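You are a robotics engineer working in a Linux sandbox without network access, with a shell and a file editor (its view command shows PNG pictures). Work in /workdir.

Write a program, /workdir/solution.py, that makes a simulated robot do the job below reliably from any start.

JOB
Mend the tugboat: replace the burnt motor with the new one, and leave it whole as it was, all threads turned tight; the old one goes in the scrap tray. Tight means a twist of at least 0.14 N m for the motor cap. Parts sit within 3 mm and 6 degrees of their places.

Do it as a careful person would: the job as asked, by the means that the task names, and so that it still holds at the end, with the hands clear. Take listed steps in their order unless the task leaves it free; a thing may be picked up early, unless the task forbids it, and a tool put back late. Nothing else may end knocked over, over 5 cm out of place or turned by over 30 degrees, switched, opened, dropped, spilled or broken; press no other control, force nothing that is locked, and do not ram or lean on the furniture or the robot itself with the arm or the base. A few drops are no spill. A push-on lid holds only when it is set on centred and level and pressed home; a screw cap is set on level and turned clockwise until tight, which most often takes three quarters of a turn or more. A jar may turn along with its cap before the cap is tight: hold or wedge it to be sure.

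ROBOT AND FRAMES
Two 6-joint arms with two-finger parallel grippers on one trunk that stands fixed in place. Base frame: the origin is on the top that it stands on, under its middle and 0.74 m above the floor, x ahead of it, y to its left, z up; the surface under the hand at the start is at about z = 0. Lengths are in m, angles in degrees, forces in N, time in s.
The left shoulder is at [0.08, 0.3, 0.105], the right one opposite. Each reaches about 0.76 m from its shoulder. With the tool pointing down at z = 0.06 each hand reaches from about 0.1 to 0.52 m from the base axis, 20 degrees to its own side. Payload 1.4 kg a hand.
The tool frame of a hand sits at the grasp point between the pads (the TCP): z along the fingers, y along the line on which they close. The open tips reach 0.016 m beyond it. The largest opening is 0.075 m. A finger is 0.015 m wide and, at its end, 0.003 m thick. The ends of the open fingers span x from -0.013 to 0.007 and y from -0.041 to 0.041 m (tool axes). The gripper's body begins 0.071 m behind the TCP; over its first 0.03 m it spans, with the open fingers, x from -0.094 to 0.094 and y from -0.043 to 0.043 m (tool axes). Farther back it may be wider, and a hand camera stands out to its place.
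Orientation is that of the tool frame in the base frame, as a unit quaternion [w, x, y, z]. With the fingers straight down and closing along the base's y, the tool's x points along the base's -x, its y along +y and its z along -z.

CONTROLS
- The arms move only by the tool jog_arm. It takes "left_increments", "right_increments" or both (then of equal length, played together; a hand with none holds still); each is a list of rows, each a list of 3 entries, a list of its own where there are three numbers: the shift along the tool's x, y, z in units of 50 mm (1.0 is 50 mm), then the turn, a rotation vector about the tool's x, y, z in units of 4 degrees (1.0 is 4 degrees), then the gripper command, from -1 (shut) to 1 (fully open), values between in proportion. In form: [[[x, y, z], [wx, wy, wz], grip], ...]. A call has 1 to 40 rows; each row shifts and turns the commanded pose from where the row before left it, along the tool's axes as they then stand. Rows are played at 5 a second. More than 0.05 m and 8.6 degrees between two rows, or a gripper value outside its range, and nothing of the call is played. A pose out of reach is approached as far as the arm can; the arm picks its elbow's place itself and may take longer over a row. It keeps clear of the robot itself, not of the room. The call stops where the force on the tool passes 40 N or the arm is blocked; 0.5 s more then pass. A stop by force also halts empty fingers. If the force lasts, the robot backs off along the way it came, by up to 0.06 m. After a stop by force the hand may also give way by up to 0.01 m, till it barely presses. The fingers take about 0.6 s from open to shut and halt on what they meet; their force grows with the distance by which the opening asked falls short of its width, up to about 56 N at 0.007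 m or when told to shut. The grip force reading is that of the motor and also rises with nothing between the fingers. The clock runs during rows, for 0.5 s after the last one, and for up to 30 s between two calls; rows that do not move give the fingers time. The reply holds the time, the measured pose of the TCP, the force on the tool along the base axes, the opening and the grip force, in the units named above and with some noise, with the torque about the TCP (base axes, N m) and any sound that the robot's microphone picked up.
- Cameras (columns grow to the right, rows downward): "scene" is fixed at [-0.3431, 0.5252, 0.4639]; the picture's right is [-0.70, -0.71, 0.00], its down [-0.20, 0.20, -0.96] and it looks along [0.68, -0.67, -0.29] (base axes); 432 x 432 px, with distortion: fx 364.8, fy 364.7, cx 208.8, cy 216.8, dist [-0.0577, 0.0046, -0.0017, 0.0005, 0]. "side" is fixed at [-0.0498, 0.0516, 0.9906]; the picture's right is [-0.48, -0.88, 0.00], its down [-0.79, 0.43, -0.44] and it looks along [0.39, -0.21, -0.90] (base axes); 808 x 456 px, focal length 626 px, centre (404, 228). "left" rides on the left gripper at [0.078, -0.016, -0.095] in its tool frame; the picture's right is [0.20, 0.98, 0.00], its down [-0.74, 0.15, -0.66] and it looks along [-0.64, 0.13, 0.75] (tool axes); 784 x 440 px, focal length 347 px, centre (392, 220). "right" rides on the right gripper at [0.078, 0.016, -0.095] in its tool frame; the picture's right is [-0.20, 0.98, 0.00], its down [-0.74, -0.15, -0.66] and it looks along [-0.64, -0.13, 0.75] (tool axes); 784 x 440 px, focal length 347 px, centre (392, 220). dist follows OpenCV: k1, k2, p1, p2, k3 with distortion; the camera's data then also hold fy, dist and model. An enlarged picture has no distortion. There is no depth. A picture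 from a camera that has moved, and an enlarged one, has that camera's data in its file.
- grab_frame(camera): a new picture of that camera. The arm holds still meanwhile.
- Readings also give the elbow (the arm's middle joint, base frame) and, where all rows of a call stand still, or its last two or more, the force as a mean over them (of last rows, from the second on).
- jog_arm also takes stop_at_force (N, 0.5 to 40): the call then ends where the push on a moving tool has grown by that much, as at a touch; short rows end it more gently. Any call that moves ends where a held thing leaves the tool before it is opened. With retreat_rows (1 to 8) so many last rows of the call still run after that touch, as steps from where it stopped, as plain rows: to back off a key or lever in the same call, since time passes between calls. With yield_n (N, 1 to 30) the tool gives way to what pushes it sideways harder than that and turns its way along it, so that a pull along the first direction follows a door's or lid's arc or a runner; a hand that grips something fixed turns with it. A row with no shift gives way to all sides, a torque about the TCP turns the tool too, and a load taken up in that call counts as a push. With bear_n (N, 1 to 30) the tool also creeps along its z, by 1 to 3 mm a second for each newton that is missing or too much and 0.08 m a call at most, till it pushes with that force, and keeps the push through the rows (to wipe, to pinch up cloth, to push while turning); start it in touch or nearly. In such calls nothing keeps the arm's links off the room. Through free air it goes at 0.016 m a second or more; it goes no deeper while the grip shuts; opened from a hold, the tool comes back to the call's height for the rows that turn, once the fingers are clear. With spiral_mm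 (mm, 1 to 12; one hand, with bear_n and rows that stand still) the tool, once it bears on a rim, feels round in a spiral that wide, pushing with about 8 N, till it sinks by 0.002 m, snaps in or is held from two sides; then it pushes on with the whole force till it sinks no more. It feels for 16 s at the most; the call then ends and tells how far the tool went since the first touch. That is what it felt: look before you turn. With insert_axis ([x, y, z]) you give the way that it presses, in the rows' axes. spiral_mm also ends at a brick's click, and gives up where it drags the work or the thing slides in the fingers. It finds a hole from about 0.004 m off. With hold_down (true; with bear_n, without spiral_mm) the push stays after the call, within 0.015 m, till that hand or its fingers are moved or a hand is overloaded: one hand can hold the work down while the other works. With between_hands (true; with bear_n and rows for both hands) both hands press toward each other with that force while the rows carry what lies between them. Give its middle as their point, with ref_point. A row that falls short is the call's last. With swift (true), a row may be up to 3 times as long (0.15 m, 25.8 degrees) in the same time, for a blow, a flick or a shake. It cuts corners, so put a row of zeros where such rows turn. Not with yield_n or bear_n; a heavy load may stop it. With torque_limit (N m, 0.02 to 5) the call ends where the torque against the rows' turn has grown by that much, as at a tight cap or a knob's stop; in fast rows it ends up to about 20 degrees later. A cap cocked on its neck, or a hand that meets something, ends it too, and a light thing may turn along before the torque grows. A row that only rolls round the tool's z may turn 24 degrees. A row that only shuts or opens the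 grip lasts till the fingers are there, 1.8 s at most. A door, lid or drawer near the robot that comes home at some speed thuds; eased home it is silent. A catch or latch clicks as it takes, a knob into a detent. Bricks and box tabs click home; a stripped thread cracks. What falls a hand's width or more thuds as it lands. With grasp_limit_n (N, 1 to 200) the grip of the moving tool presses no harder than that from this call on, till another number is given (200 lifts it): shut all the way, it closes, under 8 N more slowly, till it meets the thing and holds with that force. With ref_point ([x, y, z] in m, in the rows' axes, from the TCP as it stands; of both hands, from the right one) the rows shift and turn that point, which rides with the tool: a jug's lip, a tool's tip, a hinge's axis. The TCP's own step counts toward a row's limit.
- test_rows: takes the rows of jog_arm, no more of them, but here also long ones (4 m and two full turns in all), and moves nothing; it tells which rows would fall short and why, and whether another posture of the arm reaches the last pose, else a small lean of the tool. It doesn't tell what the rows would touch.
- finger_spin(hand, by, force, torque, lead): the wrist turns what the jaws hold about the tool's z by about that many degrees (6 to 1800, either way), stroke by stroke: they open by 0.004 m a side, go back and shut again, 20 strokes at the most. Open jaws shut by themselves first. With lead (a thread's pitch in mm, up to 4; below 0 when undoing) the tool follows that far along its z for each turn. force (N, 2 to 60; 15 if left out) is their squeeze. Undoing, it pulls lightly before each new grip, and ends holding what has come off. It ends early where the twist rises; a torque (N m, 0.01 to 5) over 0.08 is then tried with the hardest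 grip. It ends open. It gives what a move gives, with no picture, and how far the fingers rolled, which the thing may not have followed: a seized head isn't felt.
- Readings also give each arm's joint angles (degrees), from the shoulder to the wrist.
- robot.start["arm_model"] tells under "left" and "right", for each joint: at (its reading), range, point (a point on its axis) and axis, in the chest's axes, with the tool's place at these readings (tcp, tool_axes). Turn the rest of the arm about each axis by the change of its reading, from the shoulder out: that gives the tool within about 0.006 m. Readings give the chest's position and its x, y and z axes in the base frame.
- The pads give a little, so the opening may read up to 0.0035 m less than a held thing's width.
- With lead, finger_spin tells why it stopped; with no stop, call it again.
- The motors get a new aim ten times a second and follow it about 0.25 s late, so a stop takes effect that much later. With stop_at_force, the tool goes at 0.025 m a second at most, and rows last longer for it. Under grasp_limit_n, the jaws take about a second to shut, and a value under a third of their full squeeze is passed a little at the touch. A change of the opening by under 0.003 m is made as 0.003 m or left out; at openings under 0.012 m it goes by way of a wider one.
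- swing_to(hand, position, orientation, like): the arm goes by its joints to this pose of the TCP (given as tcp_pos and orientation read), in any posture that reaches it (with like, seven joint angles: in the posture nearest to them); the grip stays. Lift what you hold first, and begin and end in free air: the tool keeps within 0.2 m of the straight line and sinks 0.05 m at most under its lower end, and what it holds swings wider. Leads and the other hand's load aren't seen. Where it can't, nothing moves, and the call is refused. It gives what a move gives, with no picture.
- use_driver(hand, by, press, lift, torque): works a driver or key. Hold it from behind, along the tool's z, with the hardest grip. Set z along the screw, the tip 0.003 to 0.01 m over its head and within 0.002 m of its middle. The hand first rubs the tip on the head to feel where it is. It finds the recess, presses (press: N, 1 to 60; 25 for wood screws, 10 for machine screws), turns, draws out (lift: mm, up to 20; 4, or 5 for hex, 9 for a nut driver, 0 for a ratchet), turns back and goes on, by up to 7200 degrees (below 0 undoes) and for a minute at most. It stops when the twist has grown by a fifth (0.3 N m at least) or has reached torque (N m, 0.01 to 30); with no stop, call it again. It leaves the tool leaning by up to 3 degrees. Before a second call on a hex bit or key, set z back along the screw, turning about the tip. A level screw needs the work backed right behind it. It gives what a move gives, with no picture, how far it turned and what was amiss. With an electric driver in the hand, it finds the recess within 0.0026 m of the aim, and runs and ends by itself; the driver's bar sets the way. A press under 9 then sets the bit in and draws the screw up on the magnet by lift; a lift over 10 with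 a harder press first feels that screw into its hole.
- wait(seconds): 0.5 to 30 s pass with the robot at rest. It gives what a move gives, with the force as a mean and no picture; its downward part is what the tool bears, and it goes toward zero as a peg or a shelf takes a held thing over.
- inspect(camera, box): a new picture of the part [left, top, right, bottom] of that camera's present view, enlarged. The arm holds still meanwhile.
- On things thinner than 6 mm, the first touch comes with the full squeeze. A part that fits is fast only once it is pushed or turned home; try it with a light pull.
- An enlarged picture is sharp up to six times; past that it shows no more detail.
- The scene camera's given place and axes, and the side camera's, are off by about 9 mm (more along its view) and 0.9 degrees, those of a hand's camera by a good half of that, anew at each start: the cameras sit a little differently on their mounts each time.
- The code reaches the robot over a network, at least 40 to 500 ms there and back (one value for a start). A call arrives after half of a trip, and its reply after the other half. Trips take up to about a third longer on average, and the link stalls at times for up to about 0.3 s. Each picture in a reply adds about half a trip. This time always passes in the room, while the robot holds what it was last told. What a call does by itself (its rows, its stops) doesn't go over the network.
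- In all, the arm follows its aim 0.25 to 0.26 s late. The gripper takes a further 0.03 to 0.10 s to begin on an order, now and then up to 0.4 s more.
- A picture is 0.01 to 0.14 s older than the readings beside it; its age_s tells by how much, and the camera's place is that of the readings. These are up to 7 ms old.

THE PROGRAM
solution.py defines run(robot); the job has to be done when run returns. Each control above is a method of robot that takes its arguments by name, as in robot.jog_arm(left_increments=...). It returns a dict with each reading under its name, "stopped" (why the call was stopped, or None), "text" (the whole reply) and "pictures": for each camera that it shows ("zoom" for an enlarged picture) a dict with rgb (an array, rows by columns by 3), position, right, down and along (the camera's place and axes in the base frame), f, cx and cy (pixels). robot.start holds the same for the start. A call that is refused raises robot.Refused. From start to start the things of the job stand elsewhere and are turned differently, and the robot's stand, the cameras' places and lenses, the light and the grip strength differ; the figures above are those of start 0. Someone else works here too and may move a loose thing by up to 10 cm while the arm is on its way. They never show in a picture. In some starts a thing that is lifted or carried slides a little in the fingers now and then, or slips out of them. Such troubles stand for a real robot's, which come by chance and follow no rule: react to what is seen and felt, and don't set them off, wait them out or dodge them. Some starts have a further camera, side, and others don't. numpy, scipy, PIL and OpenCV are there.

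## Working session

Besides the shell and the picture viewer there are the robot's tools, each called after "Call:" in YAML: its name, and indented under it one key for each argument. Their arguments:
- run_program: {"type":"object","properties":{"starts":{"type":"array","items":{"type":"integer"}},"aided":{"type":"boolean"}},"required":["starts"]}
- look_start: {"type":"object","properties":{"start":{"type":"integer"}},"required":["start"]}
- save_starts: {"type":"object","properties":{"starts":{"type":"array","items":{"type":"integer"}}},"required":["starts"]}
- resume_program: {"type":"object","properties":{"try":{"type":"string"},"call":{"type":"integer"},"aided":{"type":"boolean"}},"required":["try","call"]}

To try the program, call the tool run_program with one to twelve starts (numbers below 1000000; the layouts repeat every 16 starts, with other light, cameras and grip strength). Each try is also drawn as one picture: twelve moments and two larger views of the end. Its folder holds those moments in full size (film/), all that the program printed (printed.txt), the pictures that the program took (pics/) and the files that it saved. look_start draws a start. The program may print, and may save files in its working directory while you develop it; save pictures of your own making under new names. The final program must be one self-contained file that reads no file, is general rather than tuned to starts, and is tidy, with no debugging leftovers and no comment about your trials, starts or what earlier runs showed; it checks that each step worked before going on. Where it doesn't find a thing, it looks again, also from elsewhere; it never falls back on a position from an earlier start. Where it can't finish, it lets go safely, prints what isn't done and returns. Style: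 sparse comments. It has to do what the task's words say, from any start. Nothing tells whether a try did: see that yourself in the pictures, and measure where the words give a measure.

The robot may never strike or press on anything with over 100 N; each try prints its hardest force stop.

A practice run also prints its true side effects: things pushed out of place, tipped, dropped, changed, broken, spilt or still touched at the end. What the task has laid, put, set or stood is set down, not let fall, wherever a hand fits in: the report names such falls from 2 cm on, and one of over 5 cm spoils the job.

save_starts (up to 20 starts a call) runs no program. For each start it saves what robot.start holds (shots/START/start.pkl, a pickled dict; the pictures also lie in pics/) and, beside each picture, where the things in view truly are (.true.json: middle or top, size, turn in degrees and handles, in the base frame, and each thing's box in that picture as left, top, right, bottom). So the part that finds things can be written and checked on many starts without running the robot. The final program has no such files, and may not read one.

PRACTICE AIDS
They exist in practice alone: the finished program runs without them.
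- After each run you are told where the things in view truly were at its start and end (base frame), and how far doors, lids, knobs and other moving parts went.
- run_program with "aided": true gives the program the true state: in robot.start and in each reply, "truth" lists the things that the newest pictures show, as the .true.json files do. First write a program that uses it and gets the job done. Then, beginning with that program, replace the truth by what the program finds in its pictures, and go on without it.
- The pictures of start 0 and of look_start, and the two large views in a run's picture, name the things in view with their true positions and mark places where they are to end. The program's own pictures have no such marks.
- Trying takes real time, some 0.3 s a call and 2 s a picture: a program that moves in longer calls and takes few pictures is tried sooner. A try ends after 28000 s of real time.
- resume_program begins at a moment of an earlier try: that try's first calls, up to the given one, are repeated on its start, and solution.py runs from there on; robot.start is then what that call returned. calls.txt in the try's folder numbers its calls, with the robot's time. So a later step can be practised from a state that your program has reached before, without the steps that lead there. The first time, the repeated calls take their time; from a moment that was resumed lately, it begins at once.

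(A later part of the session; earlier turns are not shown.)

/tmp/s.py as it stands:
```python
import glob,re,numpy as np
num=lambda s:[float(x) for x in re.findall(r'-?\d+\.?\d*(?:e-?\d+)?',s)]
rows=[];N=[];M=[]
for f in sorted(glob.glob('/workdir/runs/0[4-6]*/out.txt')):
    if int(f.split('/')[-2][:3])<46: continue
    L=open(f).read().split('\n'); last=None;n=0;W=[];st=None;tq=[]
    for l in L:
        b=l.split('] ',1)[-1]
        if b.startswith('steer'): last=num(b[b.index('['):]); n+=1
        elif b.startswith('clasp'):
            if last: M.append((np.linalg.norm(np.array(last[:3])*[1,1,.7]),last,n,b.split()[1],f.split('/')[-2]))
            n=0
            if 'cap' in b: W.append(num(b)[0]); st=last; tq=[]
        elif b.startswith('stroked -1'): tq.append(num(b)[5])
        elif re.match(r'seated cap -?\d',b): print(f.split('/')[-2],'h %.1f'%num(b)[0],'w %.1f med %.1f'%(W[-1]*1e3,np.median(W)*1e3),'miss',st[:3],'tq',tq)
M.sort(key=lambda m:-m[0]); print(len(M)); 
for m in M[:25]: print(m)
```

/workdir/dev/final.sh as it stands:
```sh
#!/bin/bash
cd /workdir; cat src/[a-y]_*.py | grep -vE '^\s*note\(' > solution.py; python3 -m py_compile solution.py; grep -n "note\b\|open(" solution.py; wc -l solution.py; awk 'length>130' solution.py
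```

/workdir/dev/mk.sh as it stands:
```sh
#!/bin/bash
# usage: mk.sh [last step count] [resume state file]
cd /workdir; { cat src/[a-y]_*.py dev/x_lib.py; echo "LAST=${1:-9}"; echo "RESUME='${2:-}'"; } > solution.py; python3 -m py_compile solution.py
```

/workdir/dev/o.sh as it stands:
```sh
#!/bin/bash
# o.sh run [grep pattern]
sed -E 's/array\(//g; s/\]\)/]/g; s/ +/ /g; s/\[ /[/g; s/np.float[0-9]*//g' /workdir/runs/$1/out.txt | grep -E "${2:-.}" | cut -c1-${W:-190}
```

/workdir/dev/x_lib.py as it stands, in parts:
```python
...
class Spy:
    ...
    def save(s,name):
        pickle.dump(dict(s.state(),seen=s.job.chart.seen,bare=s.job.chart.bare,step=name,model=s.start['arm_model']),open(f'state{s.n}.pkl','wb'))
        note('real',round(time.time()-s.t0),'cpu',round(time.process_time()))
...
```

```bash
cd /workdir; grep -H "slipped" runs/*/printed.txt | sed 's#runs/##; s#/printed.txt##' | while IFS= read l; do r=${l%%:*}; echo "$l | $(tail -1 runs/$r/printed.txt | cut -c1-70)"; done; echo; cat runs/04[6-9]_*/printed.txt runs/05[0-4]_*/printed.txt runs/06[4-9]_*/printed.txt | grep -v mended | sort | uniq -c | sort -rn | head -20
```

```text
038_start15:Trying again: the cabin slipped out of the fingers. | Stopped: the new motor gave too much trouble. Not done: put the new mo
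038_start15:Trying again: the cap slipped out of the fingers. | Stopped: the new motor gave too much trouble. Not done: put the new mo
038_start15:Trying again: the burnt motor slipped out of the fingers. | Stopped: the new motor gave too much trouble. Not done: put the new mo
038_start15:Trying again: the burnt motor slipped out of the fingers. | Stopped: the new motor gave too much trouble. Not done: put the new mo
038_start19:Trying again: the cabin slipped out of the fingers. | The tugboat is mended.
038_start19:Trying again: the cap slipped out of the fingers. | The tugboat is mended.
038_start19:Trying again: the burnt motor slipped out of the fingers. | The tugboat is mended.
038_start19:Trying again: the burnt motor slipped out of the fingers. | The tugboat is mended.
038_start19:Trying again: the new motor slipped out of the fingers. | The tugboat is mended.
038_start19:Trying again: the cap slipped out of the fingers. | The tugboat is mended.
038_start19:Trying again: the cabin slipped out of the fingers. | The tugboat is mended.
038_start22:Trying again: the cabin slipped out of the fingers. | Stopped: the burnt motor gave too much trouble. Not done: put the burn
038_start22:Trying again: the cap slipped out of the fingers. | Stopped: the burnt motor gave too much trouble. Not done: put the burn
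038_start22:Trying again: the burnt motor slipped out of the fingers. | Stopped: the burnt motor gave too much trouble. Not done: put the burn
039_start10:Trying again: the cabin slipped out of the fingers. | Stopped: the burnt motor gave too much trouble. Not done: put the burn
039_start10:Trying again: the cap slipped out of the fingers. | Stopped: the burnt motor gave too much trouble. Not done: put the burn
039_start10:Trying again: the burnt motor slipped out of the fingers. | Stopped: the burnt motor gave too much trouble. Not done: put the burn
039_start15:Trying again: the cabin slipped out of the fingers. | The tugboat is mended.
039_start15:Trying again: the cap slipped out of the fingers. | The tugboat is mended.
039_start15:Trying again: the burnt motor slipped out of the fingers. | The tugboat is mended.
039_start15:Trying again: the burnt motor slipped out of the fingers. | The tugboat is mended.
039_start15:Trying again: the new motor slipped out of the fingers. | The tugboat is mended.
039_start15:Trying again: the cap slipped out of the fingers. | The tugboat is mended.
039_start15:Trying again: the cabin slipped out of the fingers. | The tugboat is mended.
039_start22:Trying again: the cabin slipped out of the fingers. | Stopped: the cap gave too much trouble. Not done: screw the cap on tig
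039_start22:Trying again: the cap slipped out of the fingers. | Stopped: the cap gave too much trouble. Not done: screw the cap on tig
039_start22:Trying again: the burnt motor slipped out of the fingers. | Stopped: the cap gave too much trouble. Not done: screw the cap on tig
039_start22:Trying again: the new motor slipped out of the fingers. | Stopped: the cap gave too much trouble. Not done: screw the cap on tig
039_start5:Trying again: the cabin slipped out of the fingers. | The tugboat is mended.
039_start5:Trying again: the cap slipped out of the fingers. | The tugboat is mended.
039_start5:Trying again: the burnt motor slipped out of the fingers. | The tugboat is mended.
039_start5:Trying again: the burnt motor slipped out of the fingers. | The tugboat is mended.
039_start5:Trying again: the new motor slipped out of the fingers. | The tugboat is mended.
039_start5:Trying again: the cap slipped out of the fingers. | The tugboat is mended.
039_start5:Trying again: the cabin slipped out of the fingers. | The tugboat is mended.
040_start98:Trying again: the burnt motor slipped out of the fingers. | Stopped: the new motor was not found. Not done: put the new motor in; 
051_start122:Trying again: the burnt motor slipped out of the fingers. | The tugboat is mended.
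051_start122:Trying again: the new motor slipped out of the fingers. | The tugboat is mended.
051_start131:Trying again: the burnt motor slipped out of the fingers. | The tugboat is mended.
052_start144:Trying again: the new motor slipped out of the fingers. | The tugboat is mended.
053_start150:Trying again: the new motor slipped out of the fingers. | The tugboat is mended.
064_start165:Trying again: the burnt motor slipped out of the fingers. | The tugboat is mended.
066_start181:Trying again: the new motor slipped out of the fingers. | The tugboat is mended.
068_start203:Trying again: the new motor slipped out of the fingers. | Stopped: the new motor gave too much trouble. Not done: put the new mo

     19 Trying again: no grasp was found for the new motor.
     13 Trying again: the hand would meet the robot.
      8 Trying again: the cabin is not where it was.
      7 Trying again: the new motor is not where it was.
      6 Trying again: the fingers missed the burnt motor.
      5 Trying again: the new motor slipped out of the fingers.
      3 Trying again: the cap is not where it was.
      3 Trying again: the burnt motor slipped out of the fingers.
      2 Trying again: the burnt motor is not where it was.
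      2 Trying again: the boat could not be made out.
      2 Trying again: something is in the way.
      2 Trying again: a pose is out of reach.
      1 right 600 65.38805270195007
      1 left 600 70.11611366271973
      1 Trying again: the arm was stopped on its way.
      1 Stopped: the new motor gave too much trouble. Not done: put the new motor in; screw the cap on tight; put the cabin back.
```

```bash
cd /workdir; dev/mk.sh; tail -2 solution.py
```

```text
LAST=9
RESUME=''
```

Call:
run_program:
  starts: [208,209,210,211,212,213,214,215,216,217,218,219]

```text
start 208: the program ran to its end; ended at 834 s after 433 calls; force stops 0; side effects: none; picture: runs/071_start208/film.png
truly, at the start (base frame, m): new motor middle [0.337, 0.005, 0.012], turned -49.0 degrees; boat cabin middle [0.297, -0.16, 0.08], turned -90.0 degrees; scrap tray top [0.227, -0.345, 0.004], turned -90.0 degrees; push pin middle [0.357, 0.285, 0.017], turned -90.0 degrees; push pin middle [0.357, 0.231, 0.017], turned -90.0 degrees; drive link middle [0.324, 0.286, 0.017], turned -90.0 degrees; link stand middle [0.337, 0.258, 0.009], turned -90.0 degrees; drive link middle [0.324, 0.232, 0.017], turned -90.0 degrees; leaflet middle [0.507, -0.14, 0.133], turned -86.0 degrees; leaflet middle [0.531, 0.43, 0.133], turned -90.0 degrees; drive motor middle [0.244, 0.29, 0.008], turned -84.0 degrees; drive motor middle [0.244, 0.23, 0.008], turned -94.0 degrees; scrap tray middle [0.227, -0.345, 0.011], turned -90.0 degrees; drive cover middle [0.167, 0.28, 0.006], turned -94.0 degrees; drive cover middle [0.167, 0.19, 0.006], turned -87.0 degrees; motor stand middle [0.177, 0.0, 0.006], turned -90.0 degrees
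truly, at the end (base frame, m): new motor middle [0.297, -0.16, 0.063], turned 152.0 degrees; motor cap middle [0.297, -0.16, 0.071], turned -20.0 degrees; boat cabin middle [0.297, -0.16, 0.08], turned -90.0 degrees; burnt motor middle [0.23, -0.348, 0.022], turned -179.0 degrees; scrap tray top [0.227, -0.345, 0.004], turned -90.0 degrees; drive motor middle [0.244, 0.29, 0.008], turned -84.0 degrees; scrap tray middle [0.227, -0.345, 0.011], turned -90.0 degrees; drive cover middle [0.167, 0.28, 0.006], turned -94.0 degrees; drive motor middle [0.244, 0.23, 0.008], turned -94.0 degrees; drive link middle [0.324, 0.286, 0.017], turned -90.0 degrees; drive link middle [0.324, 0.232, 0.017], turned -90.0 degrees; drive cover middle [0.167, 0.19, 0.006], turned -87.0 degrees; push pin middle [0.357, 0.285, 0.017], turned -90.0 degrees; link stand middle [0.337, 0.258, 0.009], turned -90.0 degrees; push pin middle [0.357, 0.231, 0.017], turned -90.0 degrees; leaflet middle [0.507, -0.14, 0.133], turned -86.0 degrees
Trying again: the cap is not where it was.
The tugboat is mended.

start 209: the program ran to its end; ended at 859 s after 386 calls; force stops 0; side effects: none; picture: runs/071_start209/film.png
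truly, at the start (base frame, m): new motor middle [0.138, -0.001, 0.012], turned -52.0 degrees; boat cabin middle [0.297, -0.11, 0.08], turned -90.0 degrees; scrap tray top [0.194, -0.107, 0.004], turned 93.0 degrees; push pin middle [0.357, 0.281, 0.017], turned -90.0 degrees; push pin middle [0.357, 0.335, 0.017], turned -90.0 degrees; drive link middle [0.324, 0.282, 0.017], turned -90.0 degrees; link stand middle [0.337, 0.308, 0.009], turned -90.0 degrees; drive link middle [0.324, 0.336, 0.017], turned -90.0 degrees; drive motor middle [0.244, 0.28, 0.008], turned -94.0 degrees; drive motor middle [0.244, 0.34, 0.008], turned -84.0 degrees; leaflet middle [0.531, 0.48, 0.133], turned -90.0 degrees; drive cover middle [0.167, 0.33, 0.006], turned -94.0 degrees; drive cover middle [0.167, 0.24, 0.006], turned -87.0 degrees; scrap tray middle [0.194, -0.107, 0.011], turned 93.0 degrees; leaflet middle [0.516, -0.015, 0.133], turned -92.0 degrees; motor stand middle [0.177, 0.05, 0.006], turned -90.0 degrees
truly, at the end (base frame, m): new motor middle [0.297, -0.11, 0.063], turned 32.0 degrees; motor cap middle [0.297, -0.11, 0.071], turned -38.0 degrees; boat cabin middle [0.297, -0.11, 0.08], turned -90.0 degrees; scrap tray top [0.194, -0.106, 0.004], turned 93.0 degrees; drive motor middle [0.244, 0.28, 0.008], turned -94.0 degrees; drive motor middle [0.244, 0.34, 0.008], turned -84.0 degrees; drive cover middle [0.167, 0.33, 0.006], turned -94.0 degrees; drive cover middle [0.167, 0.24, 0.006], turned -87.0 degrees; drive link middle [0.324, 0.282, 0.017], turned -90.0 degrees; drive link middle [0.324, 0.336, 0.017], turned -90.0 degrees; push pin middle [0.357, 0.281, 0.017], turned -90.0 degrees; link stand middle [0.337, 0.308, 0.009], turned -90.0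 degrees; push pin middle [0.357, 0.335, 0.017], turned -90.0 degrees; scrap tray middle [0.194, -0.106, 0.011], turned 93.0 degrees; motor stand middle [0.177, 0.05, 0.006], turned -90.0 degrees; leaflet middle [0.531, 0.48, 0.133], turned -90.0 degrees
The tugboat is mended.

start 210: the program ran to its end; ended at 697 s after 371 calls; force stops 0; side effects: none; picture: runs/071_start210/film.png
truly, at the start (base frame, m): new motor middle [0.073, 0.104, 0.018], turned 86.0 degrees; boat cabin middle [0.217, 0.132, 0.08], turned -45.0 degrees; scrap tray top [0.298, -0.048, 0.004], turned -45.0 degrees; leaflet middle [0.394, 0.235, 0.133], turned -57.0 degrees; scrap tray middle [0.298, -0.048, 0.011], turned -45.0 degrees
truly, at the end (base frame, m): new motor middle [0.217, 0.133, 0.063], turned 158.0 degrees; motor cap middle [0.217, 0.132, 0.071], turned -23.0 degrees; boat cabin middle [0.217, 0.132, 0.08], turned -45.0 degrees; burnt motor middle [0.301, -0.054, 0.022], turned -75.0 degrees; scrap tray top [0.299, -0.049, 0.004], turned -45.0 degrees; leaflet middle [0.394, 0.235, 0.133], turned -57.0 degrees; motor stand middle [0.019, 0.161, 0.006], turned -45.0 degrees; scrap tray middle [0.299, -0.049, 0.011], turned -45.0 degrees; push pin middle [-0.017, 0.451, 0.017], turned -45.0 degrees; drive link middle [-0.041, 0.428, 0.017], turned -45.0 degrees; link stand middle [-0.05, 0.456, 0.009], turned -45.0 degrees; drive motor middle [-0.096, 0.371, 0.008], turned -49.0 degrees; drive link middle [-0.079, 0.467, 0.017], turned -45.0 degrees; drive cover middle [-0.123, 0.287, 0.006], turned -42.0 degrees; drive motor middle [-0.138, 0.413, 0.008], turned -39.0 degrees
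The tugboat is mended.

start 211: the program ran to its end; ended at 724 s after 437 calls; force stops 0; side effects: none; picture: runs/071_start211/film.png
truly, at the start (base frame, m): new motor middle [0.328, 0.027, 0.018], turned -168.0 degrees; boat cabin middle [0.397, 0.09, 0.08], turned -90.0 degrees; scrap tray top [0.327, -0.095, 0.004], turned -90.0 degrees; motor stand middle [0.277, 0.25, 0.006], turned -90.0 degrees; drive link middle [0.424, 0.482, 0.017], turned -90.0 degrees; push pin middle [0.457, 0.481, 0.017], turned -90.0 degrees; drive motor middle [0.344, 0.48, 0.008], turned -94.0 degrees; scrap tray middle [0.327, -0.095, 0.011], turned -90.0 degrees; link stand middle [0.437, 0.508, 0.009], turned -90.0 degrees; drive link middle [0.424, 0.536, 0.017], turned -90.0 degrees; push pin middle [0.457, 0.535, 0.017], turned -90.0 degrees; drive cover middle [0.267, 0.53, 0.006], turned -94.0 degrees; leaflet middle [0.599, 0.0, 0.133], turned -92.0 degrees; leaflet middle [0.631, 0.68, 0.133], turned -90.0 degrees
truly, at the end (base frame, m): new motor middle [0.397, 0.09, 0.063], turned -153.0 degrees; motor cap middle [0.397, 0.09, 0.071], turned 8.0 degrees; boat cabin middle [0.397, 0.09, 0.08], turned -90.0 degrees; burnt motor middle [0.331, -0.094, 0.022], turned -149.0 degrees; scrap tray top [0.328, -0.094, 0.004], turned -90.0 degrees; motor stand middle [0.277, 0.25, 0.006], turned -90.0 degrees; scrap tray middle [0.328, -0.094, 0.011], turned -90.0 degrees; drive cover middle [0.267, 0.53, 0.006], turned -94.0 degrees
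Trying again: the arm was stopped on its way.
The tugboat is mended.

start 212: the program ran to its end; ended at 807 s after 538 calls; force stops 0; side effects: none; picture: runs/071_start212/film.png
truly, at the start (base frame, m): new motor middle [0.169, 0.207, 0.018], turned 82.0 degrees; boat cabin middle [0.397, -0.01, 0.08], turned -90.0 degrees; scrap tray top [0.327, -0.195, 0.004], turned -90.0 degrees; drive link middle [0.424, 0.382, 0.017], turned -90.0 degrees; push pin middle [0.457, 0.381, 0.017], turned -90.0 degrees; drive motor middle [0.344, 0.38, 0.008], turned -94.0 degrees; link stand middle [0.437, 0.408, 0.009], turned -90.0 degrees; scrap tray middle [0.327, -0.195, 0.011], turned -90.0 degrees; drive cover middle [0.267, 0.34, 0.006], turned -87.0 degrees; drive link middle [0.424, 0.436, 0.017], turned -90.0 degrees; push pin middle [0.457, 0.435, 0.017], turned -90.0 degrees; drive motor middle [0.344, 0.44, 0.008], turned -84.0 degrees; motor stand middle [0.277, 0.15, 0.006], turned -90.0 degrees; drive cover middle [0.267, 0.43, 0.006], turned -94.0 degrees; leaflet middle [0.611, 0.058, 0.133], turned -88.0 degrees; leaflet middle [0.631, 0.58, 0.133], turned -90.0 degrees
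truly, at the end (base frame, m): new motor middle [0.397, -0.01, 0.063], turned 125.0 degrees; boat cabin middle [0.397, -0.01, 0.08], turned -90.0 degrees; burnt motor middle [0.33, -0.196, 0.022], turned -150.0 degrees; scrap tray top [0.327, -0.195, 0.004], turned -90.0 degrees; drive cover middle [0.267, 0.34, 0.006], turned -87.0 degrees; drive cover middle [0.267, 0.43, 0.006], turned -94.0 degrees; scrap tray middle [0.327, -0.195, 0.011], turned -90.0 degrees; drive motor middle [0.344, 0.38, 0.008], turned -94.0 degrees; motor stand middle [0.277, 0.15, 0.006], turned -90.0 degrees; drive motor middle [0.344, 0.44, 0.008], turned -84.0 degrees; drive link middle [0.424, 0.382, 0.017], turned -90.0 degrees; drive link middle [0.424, 0.436, 0.017], turned -90.0 degrees; push pin middle [0.457, 0.381, 0.017], turned -90.0 degrees; link stand middle [0.437, 0.408, 0.009], turned -90.0 degrees; push pin middle [0.457, 0.435, 0.017], turned -90.0 degrees
The tugboat is mended.

start 213: the program ran to its end; ended at 725 s after 409 calls; force stops 0; side effects: none; picture: runs/071_start213/film.png
truly, at the start (base frame, m): new motor middle [0.116, 0.103, 0.018], turned 30.0 degrees; boat cabin middle [0.347, 0.04, 0.08], turned -90.0 degrees; scrap tray top [0.277, -0.145, 0.004], turned -90.0 degrees; push pin middle [0.407, 0.431, 0.017], turned -90.0 degrees; drive link middle [0.374, 0.432, 0.017], turned -90.0 degrees; link stand middle [0.387, 0.458, 0.009], turned -90.0 degrees; drive motor middle [0.294, 0.43, 0.008], turned -94.0 degrees; push pin middle [0.407, 0.485, 0.017], turned -90.0 degrees; leaflet middle [0.536, 0.119, 0.133], turned -81.0 degrees; drive link middle [0.374, 0.486, 0.017], turned -90.0 degrees; scrap tray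 middle [0.277, -0.145, 0.011], turned -90.0 degrees; motor stand middle [0.227, 0.2, 0.006], turned -90.0 degrees; drive cover middle [0.217, 0.39, 0.006], turned -87.0 degrees; drive motor middle [0.294, 0.49, 0.008], turned -84.0 degrees; drive cover middle [0.217, 0.48, 0.006], turned -94.0 degrees; leaflet middle [0.581, 0.63, 0.133], turned -90.0 degrees
truly, at the end (base frame, m): new motor middle [0.347, 0.04, 0.063], turned 77.0 degrees; motor cap middle [0.347, 0.04, 0.071], turned -25.0 degrees; boat cabin middle [0.347, 0.04, 0.08], turned -90.0 degrees; burnt motor middle [0.282, -0.145, 0.022], turned -150.0 degrees; scrap tray top [0.28, -0.143, 0.004], turned -90.0 degrees; drive cover middle [0.217, 0.39, 0.006], turned -87.0 degrees; motor stand middle [0.227, 0.2, 0.006], turned -90.0 degrees; drive motor middle [0.294, 0.43, 0.008], turned -94.0 degrees; scrap tray middle [0.28, -0.143, 0.011], turned -90.0 degrees; drive cover middle [0.217, 0.48, 0.006], turned -94.0 degrees; drive link middle [0.374, 0.432, 0.017], turned -90.0 degrees; drive motor middle [0.294, 0.49, 0.008], turned -84.0 degrees; drive link middle [0.374, 0.486, 0.017], turned -90.0 degrees; link stand middle [0.387, 0.458, 0.009], turned -90.0 degrees; leaflet middle [0.536, 0.119, 0.133], turned -81.0 degrees
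The tugboat is mended.

start 214: the program ran to its end; ended at 657 s after 398 calls; force stops 0; side effects: none; picture: runs/071_start214/film.png
truly, at the start (base frame, m): new motor middle [0.307, 0.181, 0.018], turned 24.0 degrees; boat cabin middle [0.297, -0.01, 0.08], turned -90.0 degrees; scrap tray top [0.227, -0.195, 0.004], turned -90.0 degrees; push pin middle [0.357, 0.381, 0.017], turned -90.0 degrees; drive link middle [0.324, 0.382, 0.017], turned -90.0 degrees; scrap tray middle [0.227, -0.195, 0.011], turned -90.0 degrees; link stand middle [0.337, 0.408, 0.009], turned -90.0 degrees; push pin middle [0.357, 0.435, 0.017], turned -90.0 degrees; drive link middle [0.324, 0.436, 0.017], turned -90.0 degrees; drive motor middle [0.244, 0.38, 0.008], turned -94.0 degrees; leaflet middle [0.482, -0.136, 0.133], turned -100.0 degrees; drive motor middle [0.244, 0.44, 0.008], turned -84.0 degrees; drive cover middle [0.167, 0.34, 0.006], turned -87.0 degrees; motor stand middle [0.177, 0.15, 0.006], turned -90.0 degrees; drive cover middle [0.167, 0.43, 0.006], turned -94.0 degrees; leaflet middle [0.531, 0.58, 0.133], turned -90.0 degrees
truly, at the end (base frame, m): new motor middle [0.297, -0.01, 0.063], turned -50.0 degrees; motor cap middle [0.297, -0.01, 0.071], turned -36.0 degrees; boat cabin middle [0.297, -0.01, 0.08], turned -90.0 degrees; burnt motor middle [0.229, -0.196, 0.022], turned -135.0 degrees; scrap tray top [0.227, -0.195, 0.004], turned -90.0 degrees; drive cover middle [0.167, 0.34, 0.006], turned -87.0 degrees; drive motor middle [0.244, 0.38, 0.008], turned -94.0 degrees; scrap tray middle [0.227, -0.195, 0.011], turned -90.0 degrees; drive link middle [0.324, 0.382, 0.017], turned -90.0 degrees; drive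 cover middle [0.167, 0.43, 0.006], turned -94.0 degrees; push pin middle [0.357, 0.381, 0.017], turned -90.0 degrees; drive motor middle [0.244, 0.44, 0.008], turned -84.0 degrees; drive link middle [0.324, 0.436, 0.017], turned -90.0 degrees; link stand middle [0.337, 0.408, 0.009], turned -90.0 degrees; motor stand middle [0.177, 0.15, 0.006], turned -90.0 degrees; push pin middle [0.357, 0.435, 0.017], turned -90.0 degrees
The tugboat is mended.

start 215: the program ran to its end; ended at 747 s after 400 calls; force stops 0; side effects: none; picture: runs/071_start215/film.png
truly, at the start (base frame, m): new motor middle [0.391, 0.028, 0.012], turned 91.0 degrees; boat cabin middle [0.297, 0.04, 0.08], turned -90.0 degrees; scrap tray top [0.227, -0.145, 0.004], turned -90.0 degrees; push pin middle [0.357, 0.431, 0.017], turned -90.0 degrees; drive link middle [0.324, 0.432, 0.017], turned -90.0 degrees; link stand middle [0.337, 0.458, 0.009], turned -90.0 degrees; push pin middle [0.357, 0.485, 0.017], turned -90.0 degrees; drive link middle [0.324, 0.486, 0.017], turned -90.0 degrees; drive motor middle [0.244, 0.43, 0.008], turned -94.0 degrees; scrap tray middle [0.227, -0.145, 0.011], turned -90.0 degrees; leaflet middle [0.508, 0.057, 0.133], turned -94.0 degrees; motor stand middle [0.177, 0.2, 0.006], turned -90.0 degrees; drive motor middle [0.244, 0.49, 0.008], turned -84.0 degrees; drive cover middle [0.167, 0.39, 0.006], turned -87.0 degrees; drive cover middle [0.167, 0.48, 0.006], turned -94.0 degrees; leaflet middle [0.531, 0.63, 0.133], turned -90.0 degrees
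truly, at the end (base frame, m): new motor middle [0.297, 0.04, 0.063], turned 84.0 degrees; motor cap middle [0.297, 0.04, 0.071], turned -26.0 degrees; boat cabin middle [0.297, 0.04, 0.08], turned -90.0 degrees; burnt motor middle [0.234, -0.142, 0.022], turned -150.0 degrees; scrap tray top [0.228, -0.144, 0.004], turned -90.0 degrees; drive cover middle [0.167, 0.39, 0.006], turned -87.0 degrees; motor stand middle [0.177, 0.2, 0.006], turned -90.0 degrees; drive motor middle [0.244, 0.43, 0.008], turned -94.0 degrees; drive link middle [0.324, 0.432, 0.017], turned -90.0 degrees; scrap tray middle [0.228, -0.144, 0.011], turned -90.0 degrees; push pin middle [0.357, 0.431, 0.017], turned -90.0 degrees; drive cover middle [0.167, 0.48, 0.006], turned -94.0 degrees; drive motor middle [0.244, 0.49, 0.008], turned -84.0 degrees; link stand middle [0.337, 0.458, 0.009], turned -90.0 degrees; leaflet middle [0.511, 0.057, 0.133], turned -93.0 degrees
The tugboat is mended.

start 216: the program ran to its end; ended at 710 s after 409 calls; force stops 0; side effects: none; picture: runs/071_start216/film.png
truly, at the start (base frame, m): new motor middle [0.082, 0.009, 0.018], turned 37.0 degrees; boat cabin middle [0.247, 0.04, 0.08], turned -90.0 degrees; scrap tray top [0.177, -0.145, 0.004], turned -90.0 degrees; push pin middle [0.307, 0.431, 0.017], turned -90.0 degrees; drive link middle [0.274, 0.432, 0.017], turned -90.0 degrees; link stand middle [0.287, 0.458, 0.009], turned -90.0 degrees; push pin middle [0.307, 0.485, 0.017], turned -90.0 degrees; drive motor middle [0.194, 0.43, 0.008], turned -94.0 degrees; scrap tray middle [0.177, -0.145, 0.011], turned -90.0 degrees; leaflet middle [0.484, -0.01, 0.133], turned -87.0 degrees; drive motor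 middle [0.194, 0.49, 0.008], turned -84.0 degrees; motor stand middle [0.127, 0.2, 0.006], turned -90.0 degrees; drive cover middle [0.117, 0.39, 0.006], turned -87.0 degrees; leaflet middle [0.481, 0.63, 0.133], turned -90.0 degrees; drive cover middle [0.117, 0.48, 0.006], turned -94.0 degrees
truly, at the end (base frame, m): new motor middle [0.247, 0.04, 0.063], turned -10.0 degrees; motor cap middle [0.247, 0.04, 0.071], turned 64.0 degrees; boat cabin middle [0.247, 0.04, 0.08], turned -90.0 degrees; burnt motor middle [0.175, -0.146, 0.022], turned -90.0 degrees; scrap tray top [0.177, -0.145, 0.004], turned -90.0 degrees; drive link middle [0.274, 0.432, 0.017], turned -90.0 degrees; drive motor middle [0.194, 0.43, 0.008], turned -94.0 degrees; drive cover middle [0.117, 0.39, 0.006], turned -87.0 degrees; push pin middle [0.307, 0.431, 0.017], turned -90.0 degrees; motor stand middle [0.127, 0.2, 0.006], turned -90.0 degrees; link stand middle [0.287, 0.458, 0.009], turned -90.0 degrees; scrap tray middle [0.177, -0.145, 0.011], turned -90.0 degrees; drive motor middle [0.194, 0.49, 0.008], turned -84.0 degrees; drive cover middle [0.117, 0.48, 0.006], turned -94.0 degrees; leaflet middle [0.484, -0.01, 0.133], turned -87.0 degrees; leaflet middle [0.481, 0.63, 0.133], turned -90.0 degrees
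The tugboat is mended.

start 217: the program ran to its end; ended at 786 s after 467 calls; force stops 0; side effects: none; picture: runs/071_start217/film.png
truly, at the start (base frame, m): new motor middle [0.278, 0.133, 0.018], turned 121.0 degrees; boat cabin middle [0.347, 0.04, 0.08], turned -90.0 degrees; scrap tray top [0.277, -0.145, 0.004], turned -90.0 degrees; push pin middle [0.407, 0.431, 0.017], turned -90.0 degrees; drive link middle [0.374, 0.432, 0.017], turned -90.0 degrees; link stand middle [0.387, 0.458, 0.009], turned -90.0 degrees; push pin middle [0.407, 0.485, 0.017], turned -90.0 degrees; drive link middle [0.374, 0.486, 0.017], turned -90.0 degrees; motor stand middle [0.227, 0.2, 0.006], turned -90.0 degrees; scrap tray middle [0.277, -0.145, 0.011], turned -90.0 degrees; drive cover middle [0.217, 0.39, 0.006], turned -87.0 degrees; drive motor middle [0.294, 0.49, 0.008], turned -84.0 degrees; leaflet middle [0.554, 0.078, 0.133], turned -90.0 degrees; leaflet middle [0.581, 0.63, 0.133], turned -90.0 degrees
truly, at the end (base frame, m): new motor middle [0.347, 0.04, 0.063], turned 124.0 degrees; motor cap middle [0.347, 0.04, 0.071], turned -69.0 degrees; boat cabin middle [0.347, 0.04, 0.08], turned -91.0 degrees; burnt motor middle [0.287, -0.141, 0.022], turned -151.0 degrees; scrap tray top [0.278, -0.145, 0.004], turned -90.0 degrees; drive cover middle [0.217, 0.39, 0.006], turned -87.0 degrees; motor stand middle [0.227, 0.2, 0.006], turned -90.0 degrees; scrap tray middle [0.278, -0.145, 0.011], turned -90.0 degrees; drive link middle [0.374, 0.432, 0.017], turned -90.0 degrees; drive motor middle [0.294, 0.49, 0.008], turned -84.0 degrees; link stand middle [0.387, 0.458, 0.009], turned -90.0 degrees; leaflet middle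 [0.554, 0.078, 0.133], turned -90.0 degrees
The tugboat is mended.

start 218: the program ran to its end; ended at 692 s after 402 calls; force stops 0; side effects: none; picture: runs/071_start218/film.png
truly, at the start (base frame, m): new motor middle [0.355, 0.186, 0.012], turned 174.0 degrees; boat cabin middle [0.347, 0.04, 0.08], turned -90.0 degrees; scrap tray top [0.277, -0.145, 0.004], turned -90.0 degrees; push pin middle [0.407, 0.431, 0.017], turned -90.0 degrees; drive link middle [0.374, 0.432, 0.017], turned -90.0 degrees; link stand middle [0.387, 0.458, 0.009], turned -90.0 degrees; leaflet middle [0.53, 0.133, 0.133], turned -90.0 degrees; drive motor middle [0.294, 0.43, 0.008], turned -94.0 degrees; push pin middle [0.407, 0.485, 0.017], turned -90.0 degrees; drive link middle [0.374, 0.486, 0.017], turned -90.0 degrees; scrap tray middle [0.277, -0.145, 0.011], turned -90.0 degrees; motor stand middle [0.227, 0.2, 0.006], turned -90.0 degrees; drive cover middle [0.217, 0.39, 0.006], turned -87.0 degrees; drive motor middle [0.294, 0.49, 0.008], turned -84.0 degrees; drive cover middle [0.217, 0.48, 0.006], turned -94.0 degrees; leaflet middle [0.581, 0.63, 0.133], turned -90.0 degrees
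truly, at the end (base frame, m): new motor middle [0.347, 0.04, 0.063], turned 94.0 degrees; motor cap middle [0.347, 0.04, 0.071], turned -100.0 degrees; boat cabin middle [0.347, 0.04, 0.08], turned -90.0 degrees; burnt motor middle [0.284, -0.141, 0.022], turned -149.0 degrees; scrap tray top [0.278, -0.145, 0.004], turned -90.0 degrees; drive cover middle [0.217, 0.39, 0.006], turned -87.0 degrees; motor stand middle [0.227, 0.2, 0.006], turned -90.0 degrees; drive motor middle [0.294, 0.43, 0.008], turned -94.0 degrees; scrap tray middle [0.278, -0.145, 0.011], turned -90.0 degrees; drive cover middle [0.217, 0.48, 0.006], turned -94.0 degrees; drive link middle [0.374, 0.432, 0.017], turned -90.0 degrees; drive motor middle [0.294, 0.49, 0.008], turned -84.0 degrees; push pin middle [0.407, 0.431, 0.017], turned -90.0 degrees; link stand middle [0.387, 0.458, 0.009], turned -90.0 degrees; push pin middle [0.407, 0.485, 0.017], turned -90.0 degrees; leaflet middle [0.53, 0.133, 0.133], turned -90.0 degrees
The tugboat is mended.

start 219: the program ran to its end; ended at 732 s after 476 calls; force stops 0; side effects: none; picture: runs/071_start219/film.png
truly, at the start (base frame, m): new motor middle [0.375, 0.164, 0.018], turned -129.0 degrees; boat cabin middle [0.397, -0.01, 0.08], turned -90.0 degrees; scrap tray top [0.327, -0.195, 0.004], turned -90.0 degrees; drive link middle [0.424, 0.382, 0.017], turned -90.0 degrees; push pin middle [0.457, 0.381, 0.017], turned -90.0 degrees; drive motor middle [0.344, 0.38, 0.008], turned -94.0 degrees; link stand middle [0.437, 0.408, 0.009], turned -90.0 degrees; scrap tray middle [0.327, -0.195, 0.011], turned -90.0 degrees; drive link middle [0.424, 0.436, 0.017], turned -90.0 degrees; drive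 cover middle [0.267, 0.34, 0.006], turned -87.0 degrees; push pin middle [0.457, 0.435, 0.017], turned -90.0 degrees; drive motor middle [0.344, 0.44, 0.008], turned -84.0 degrees; motor stand middle [0.277, 0.15, 0.006], turned -90.0 degrees; drive cover middle [0.267, 0.43, 0.006], turned -94.0 degrees; leaflet middle [0.602, -0.085, 0.133], turned -91.0 degrees; leaflet middle [0.631, 0.58, 0.133], turned -90.0 degrees
truly, at the end (base frame, m): new motor middle [0.397, -0.01, 0.063], turned -140.0 degrees; motor cap middle [0.397, -0.01, 0.071], turned -127.0 degrees; boat cabin middle [0.397, -0.01, 0.08], turned -90.0 degrees; burnt motor middle [0.331, -0.196, 0.022], turned -135.0 degrees; scrap tray top [0.328, -0.194, 0.004], turned -90.0 degrees; drive cover middle [0.267, 0.34, 0.006], turned -87.0 degrees; drive cover middle [0.267, 0.43, 0.006], turned -94.0 degrees; scrap tray middle [0.328, -0.194, 0.011], turned -90.0 degrees; drive motor middle [0.344, 0.38, 0.008], turned -94.0 degrees; motor stand middle [0.277, 0.15, 0.006], turned -90.0 degrees; drive motor middle [0.344, 0.44, 0.008], turned -84.0 degrees; drive link middle [0.424, 0.382, 0.017], turned -90.0 degrees; drive link middle [0.424, 0.436, 0.017], turned -90.0 degrees; link stand middle [0.437, 0.408, 0.009], turned -90.0 degrees; leaflet middle [0.602, -0.085, 0.133], turned -91.0 degrees
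The tugboat is mended.
```

```bash
cd /workdir; python3 /tmp/s.py | grep '^071'; W=230 dev/o.sh 071_start211 | grep -B6 -A6 "robot:.*[sS]top\|PRINT Trying" | grep -v "see boat" | head -24; echo; W=200 dev/o.sh 071_start209 | sed -n '/STEP put the burnt/,/STEP put the new/p' | tail -7; ls runs/071_start209/film; python3 - <<'EOF'
from PIL import Image
import glob
a=Image.open('/workdir/runs/071_start209/film.png'); b=Image.open('/workdir/runs/071_start212/film.png')
o=Image.new('RGB',(1280,800)); o.paste(a.crop((0,600,1280,1000)),(0,0)); o.paste(b.crop((0,600,1280,1000)),(0,400)); o.save('/tmp/a.png')
EOF
```

```text
[372] clasp cap 0.0382 0.0399
[373] stroked -1 485 0.7 [-0.02 -0.11 0.12] [5.6 -5.7 5. ] [-0.4 -0.6 -1.6]
[374] stroked -1 450 0.7 [0.17 0.13 0.14] [5.9 -6.6 5.1] [-0.9 -0.4 -1.7]
[375] stroked -1 415 0.7 [0.38 0.17 0.32] [5.8 -6.1 3.9] [-1. -0. -1.5]
[376] stroked -1 380 0.7 [-0.04 -0.15 0.28] [-9.4 1.4 -0.5] [-6.2 -0.1 1.3]
[377] stroked -1 350 0.7 [0.06 -0.09 0.14] [-9.3 0.4 0.9] [-12.2 -0.4 3.6]
[378] robot: stopped in row 8 (left hand): the held thing left the tool; the commanded pose is now the measured one
[378] PRINT Trying again: the arm was stopped on its way.
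[380] stroke 4.2 left -10.0 [335 530]
[384] measure cap 0.98 104 [0.1 -0.2 -0.5 -4.1 3.9 0.1]
[387] measure cap 0.99 105 [-0. -0. -0. -2.5 1.1 0.3]
[387] steer cap [-1.31 -0.84 1.97] 0.5

[145] measure burnt motor 0.9 157 [1.4 0.2 -1.3 5.2 2.4 11.5]
[145] target burnt motor 1.1 [194.11 -108.26 4.09]
[147] see tray 0.93 94 [3.9 -0.8 1.1 -3. -2.8 -0.7]
[148] measure burnt motor 0.9 158 [0. 0. -0.1 3.5 1.6 9. ]
[150] set burnt motor [-0.65 1.73 0.83 3.67 5.58 -10.83] [1.5 -2.6 10.8]
[154] see burnt motor 0.82 171 [0.6 0.4 1.6 -4.3 4.4 -12.1]
[154] STEP put the new motor in
00_0s.png
01_25s.png
02_70s.png
03_101s.png
04_146s.png
05_193s.png
06_280s.png
07_356s.png
08_448s.png
09_555s.png
10_770s.png
11_859s.png
```

View /tmp/a.png

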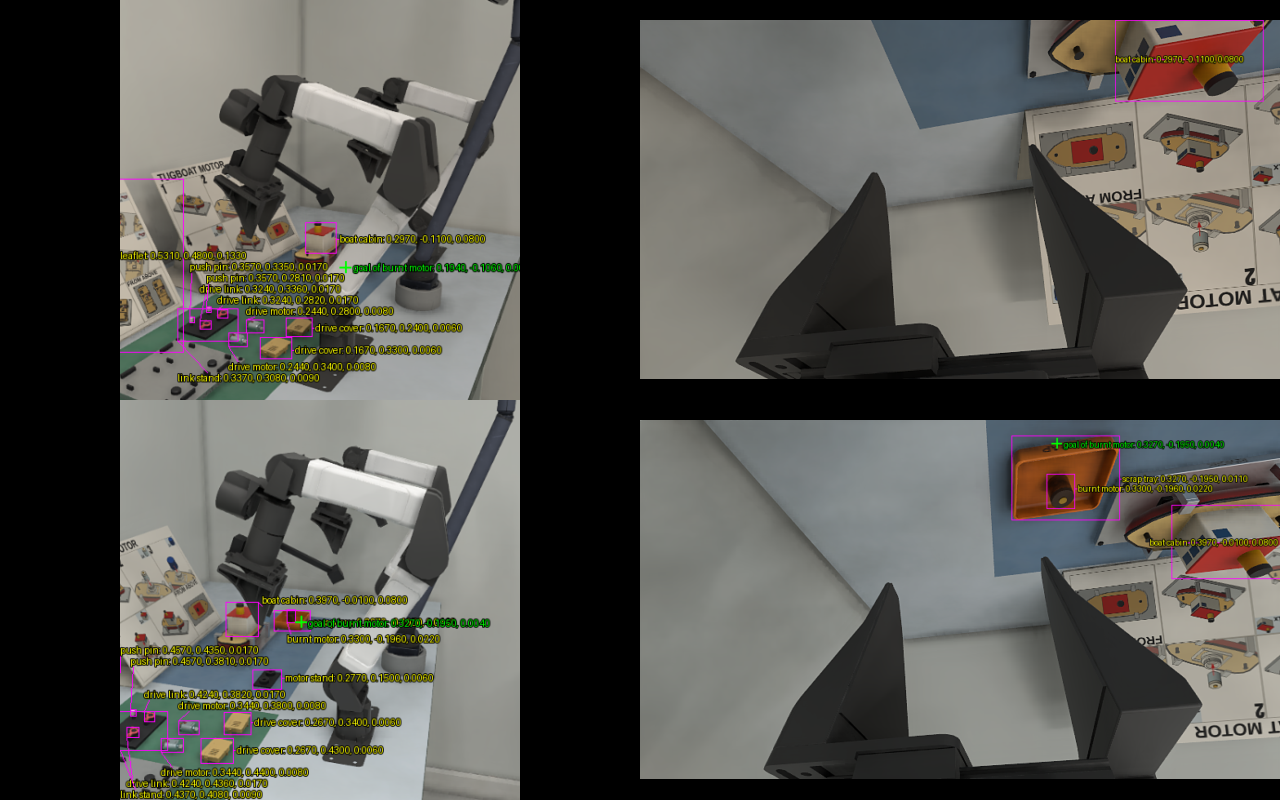

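```bash
cd /workdir; sed -i 's#0\[4-6\]\*#07*#' /tmp/s.py; python3 /tmp/s.py | head -17; cp -r src src_071; dev/final.sh; python3 -m pyflakes solution.py 2>/dev/null | head; cp solution.py final_072.py
```

```text
070_start203 h 0.2 w 38.3 med 38.3 miss [-0.95, -0.05, 0.88] tq [0.19, 0.15, 0.24, 0.65]
071_start208 h 0.5 w 38.5 med 38.5 miss [0.23, -0.72, -0.23] tq [0.15, 0.17, 0.31, 0.49]
071_start209 h 0.4 w 38.3 med 38.3 miss [0.12, -0.57, -1.47] tq [0.11, 0.11, 0.37, 0.75]
071_start210 h 0.4 w 38.2 med 38.2 miss [-0.01, 0.35, 1.7] tq [0.15, 0.13, 0.34, 0.42]
071_start211 h 0.2 w 38.2 med 38.2 miss [-0.38, -1.34, -0.05] tq [0.5]
071_start212 h 0.5 w 38.4 med 38.4 miss [0.09, 1.35, -0.8] tq [0.18, 0.13, 0.35, 0.49]
071_start213 h 0.2 w 38.4 med 38.4 miss [-1.22, 0.19, 0.09] tq [0.09, 0.32, 0.37]
071_start214 h 0.6 w 38.2 med 38.2 miss [0.98, 0.07, -0.17] tq [0.12, 0.14, 0.37, 0.75]
071_start215 h 0.2 w 38.4 med 38.2 miss [-0.09, 0.51, 0.79] tq [0.14, 0.15, 0.29, 0.62]
071_start216 h 0.8 w 38.4 med 38.4 miss [-0.05, 1.52, 0.45] tq [0.11, 0.12, 0.25, 0.59]
071_start217 h 0.1 w 38.1 med 38.1 miss [-0.51, -0.2, 1.44] tq [0.14, 0.11, 0.37, 0.6]
071_start218 h 0.2 w 38.1 med 38.4 miss [0.74, 0.69, 1.56] tq [0.14, 0.12, 0.3, 0.5]
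071_start219 h 0.4 w 38.4 med 38.1 miss [-0.16, 0.86, 0.2] tq [0.13, 0.16, 0.18, 0.76]
224
(np.float64(2.216616565849854), [-1.35, -1.5, 1.31, 0.2], 12, 'cabin', '071_start217')
(np.float64(2.1084186017012847), [-0.37, -1.98, -0.89, 0.4], 10, 'burnt', '071_start211')
(np.float64(1.9994701798226449), [0.78, -1.08, -2.13, 0.4], 10, 'cap', '071_start212')
1569 solution.py
```

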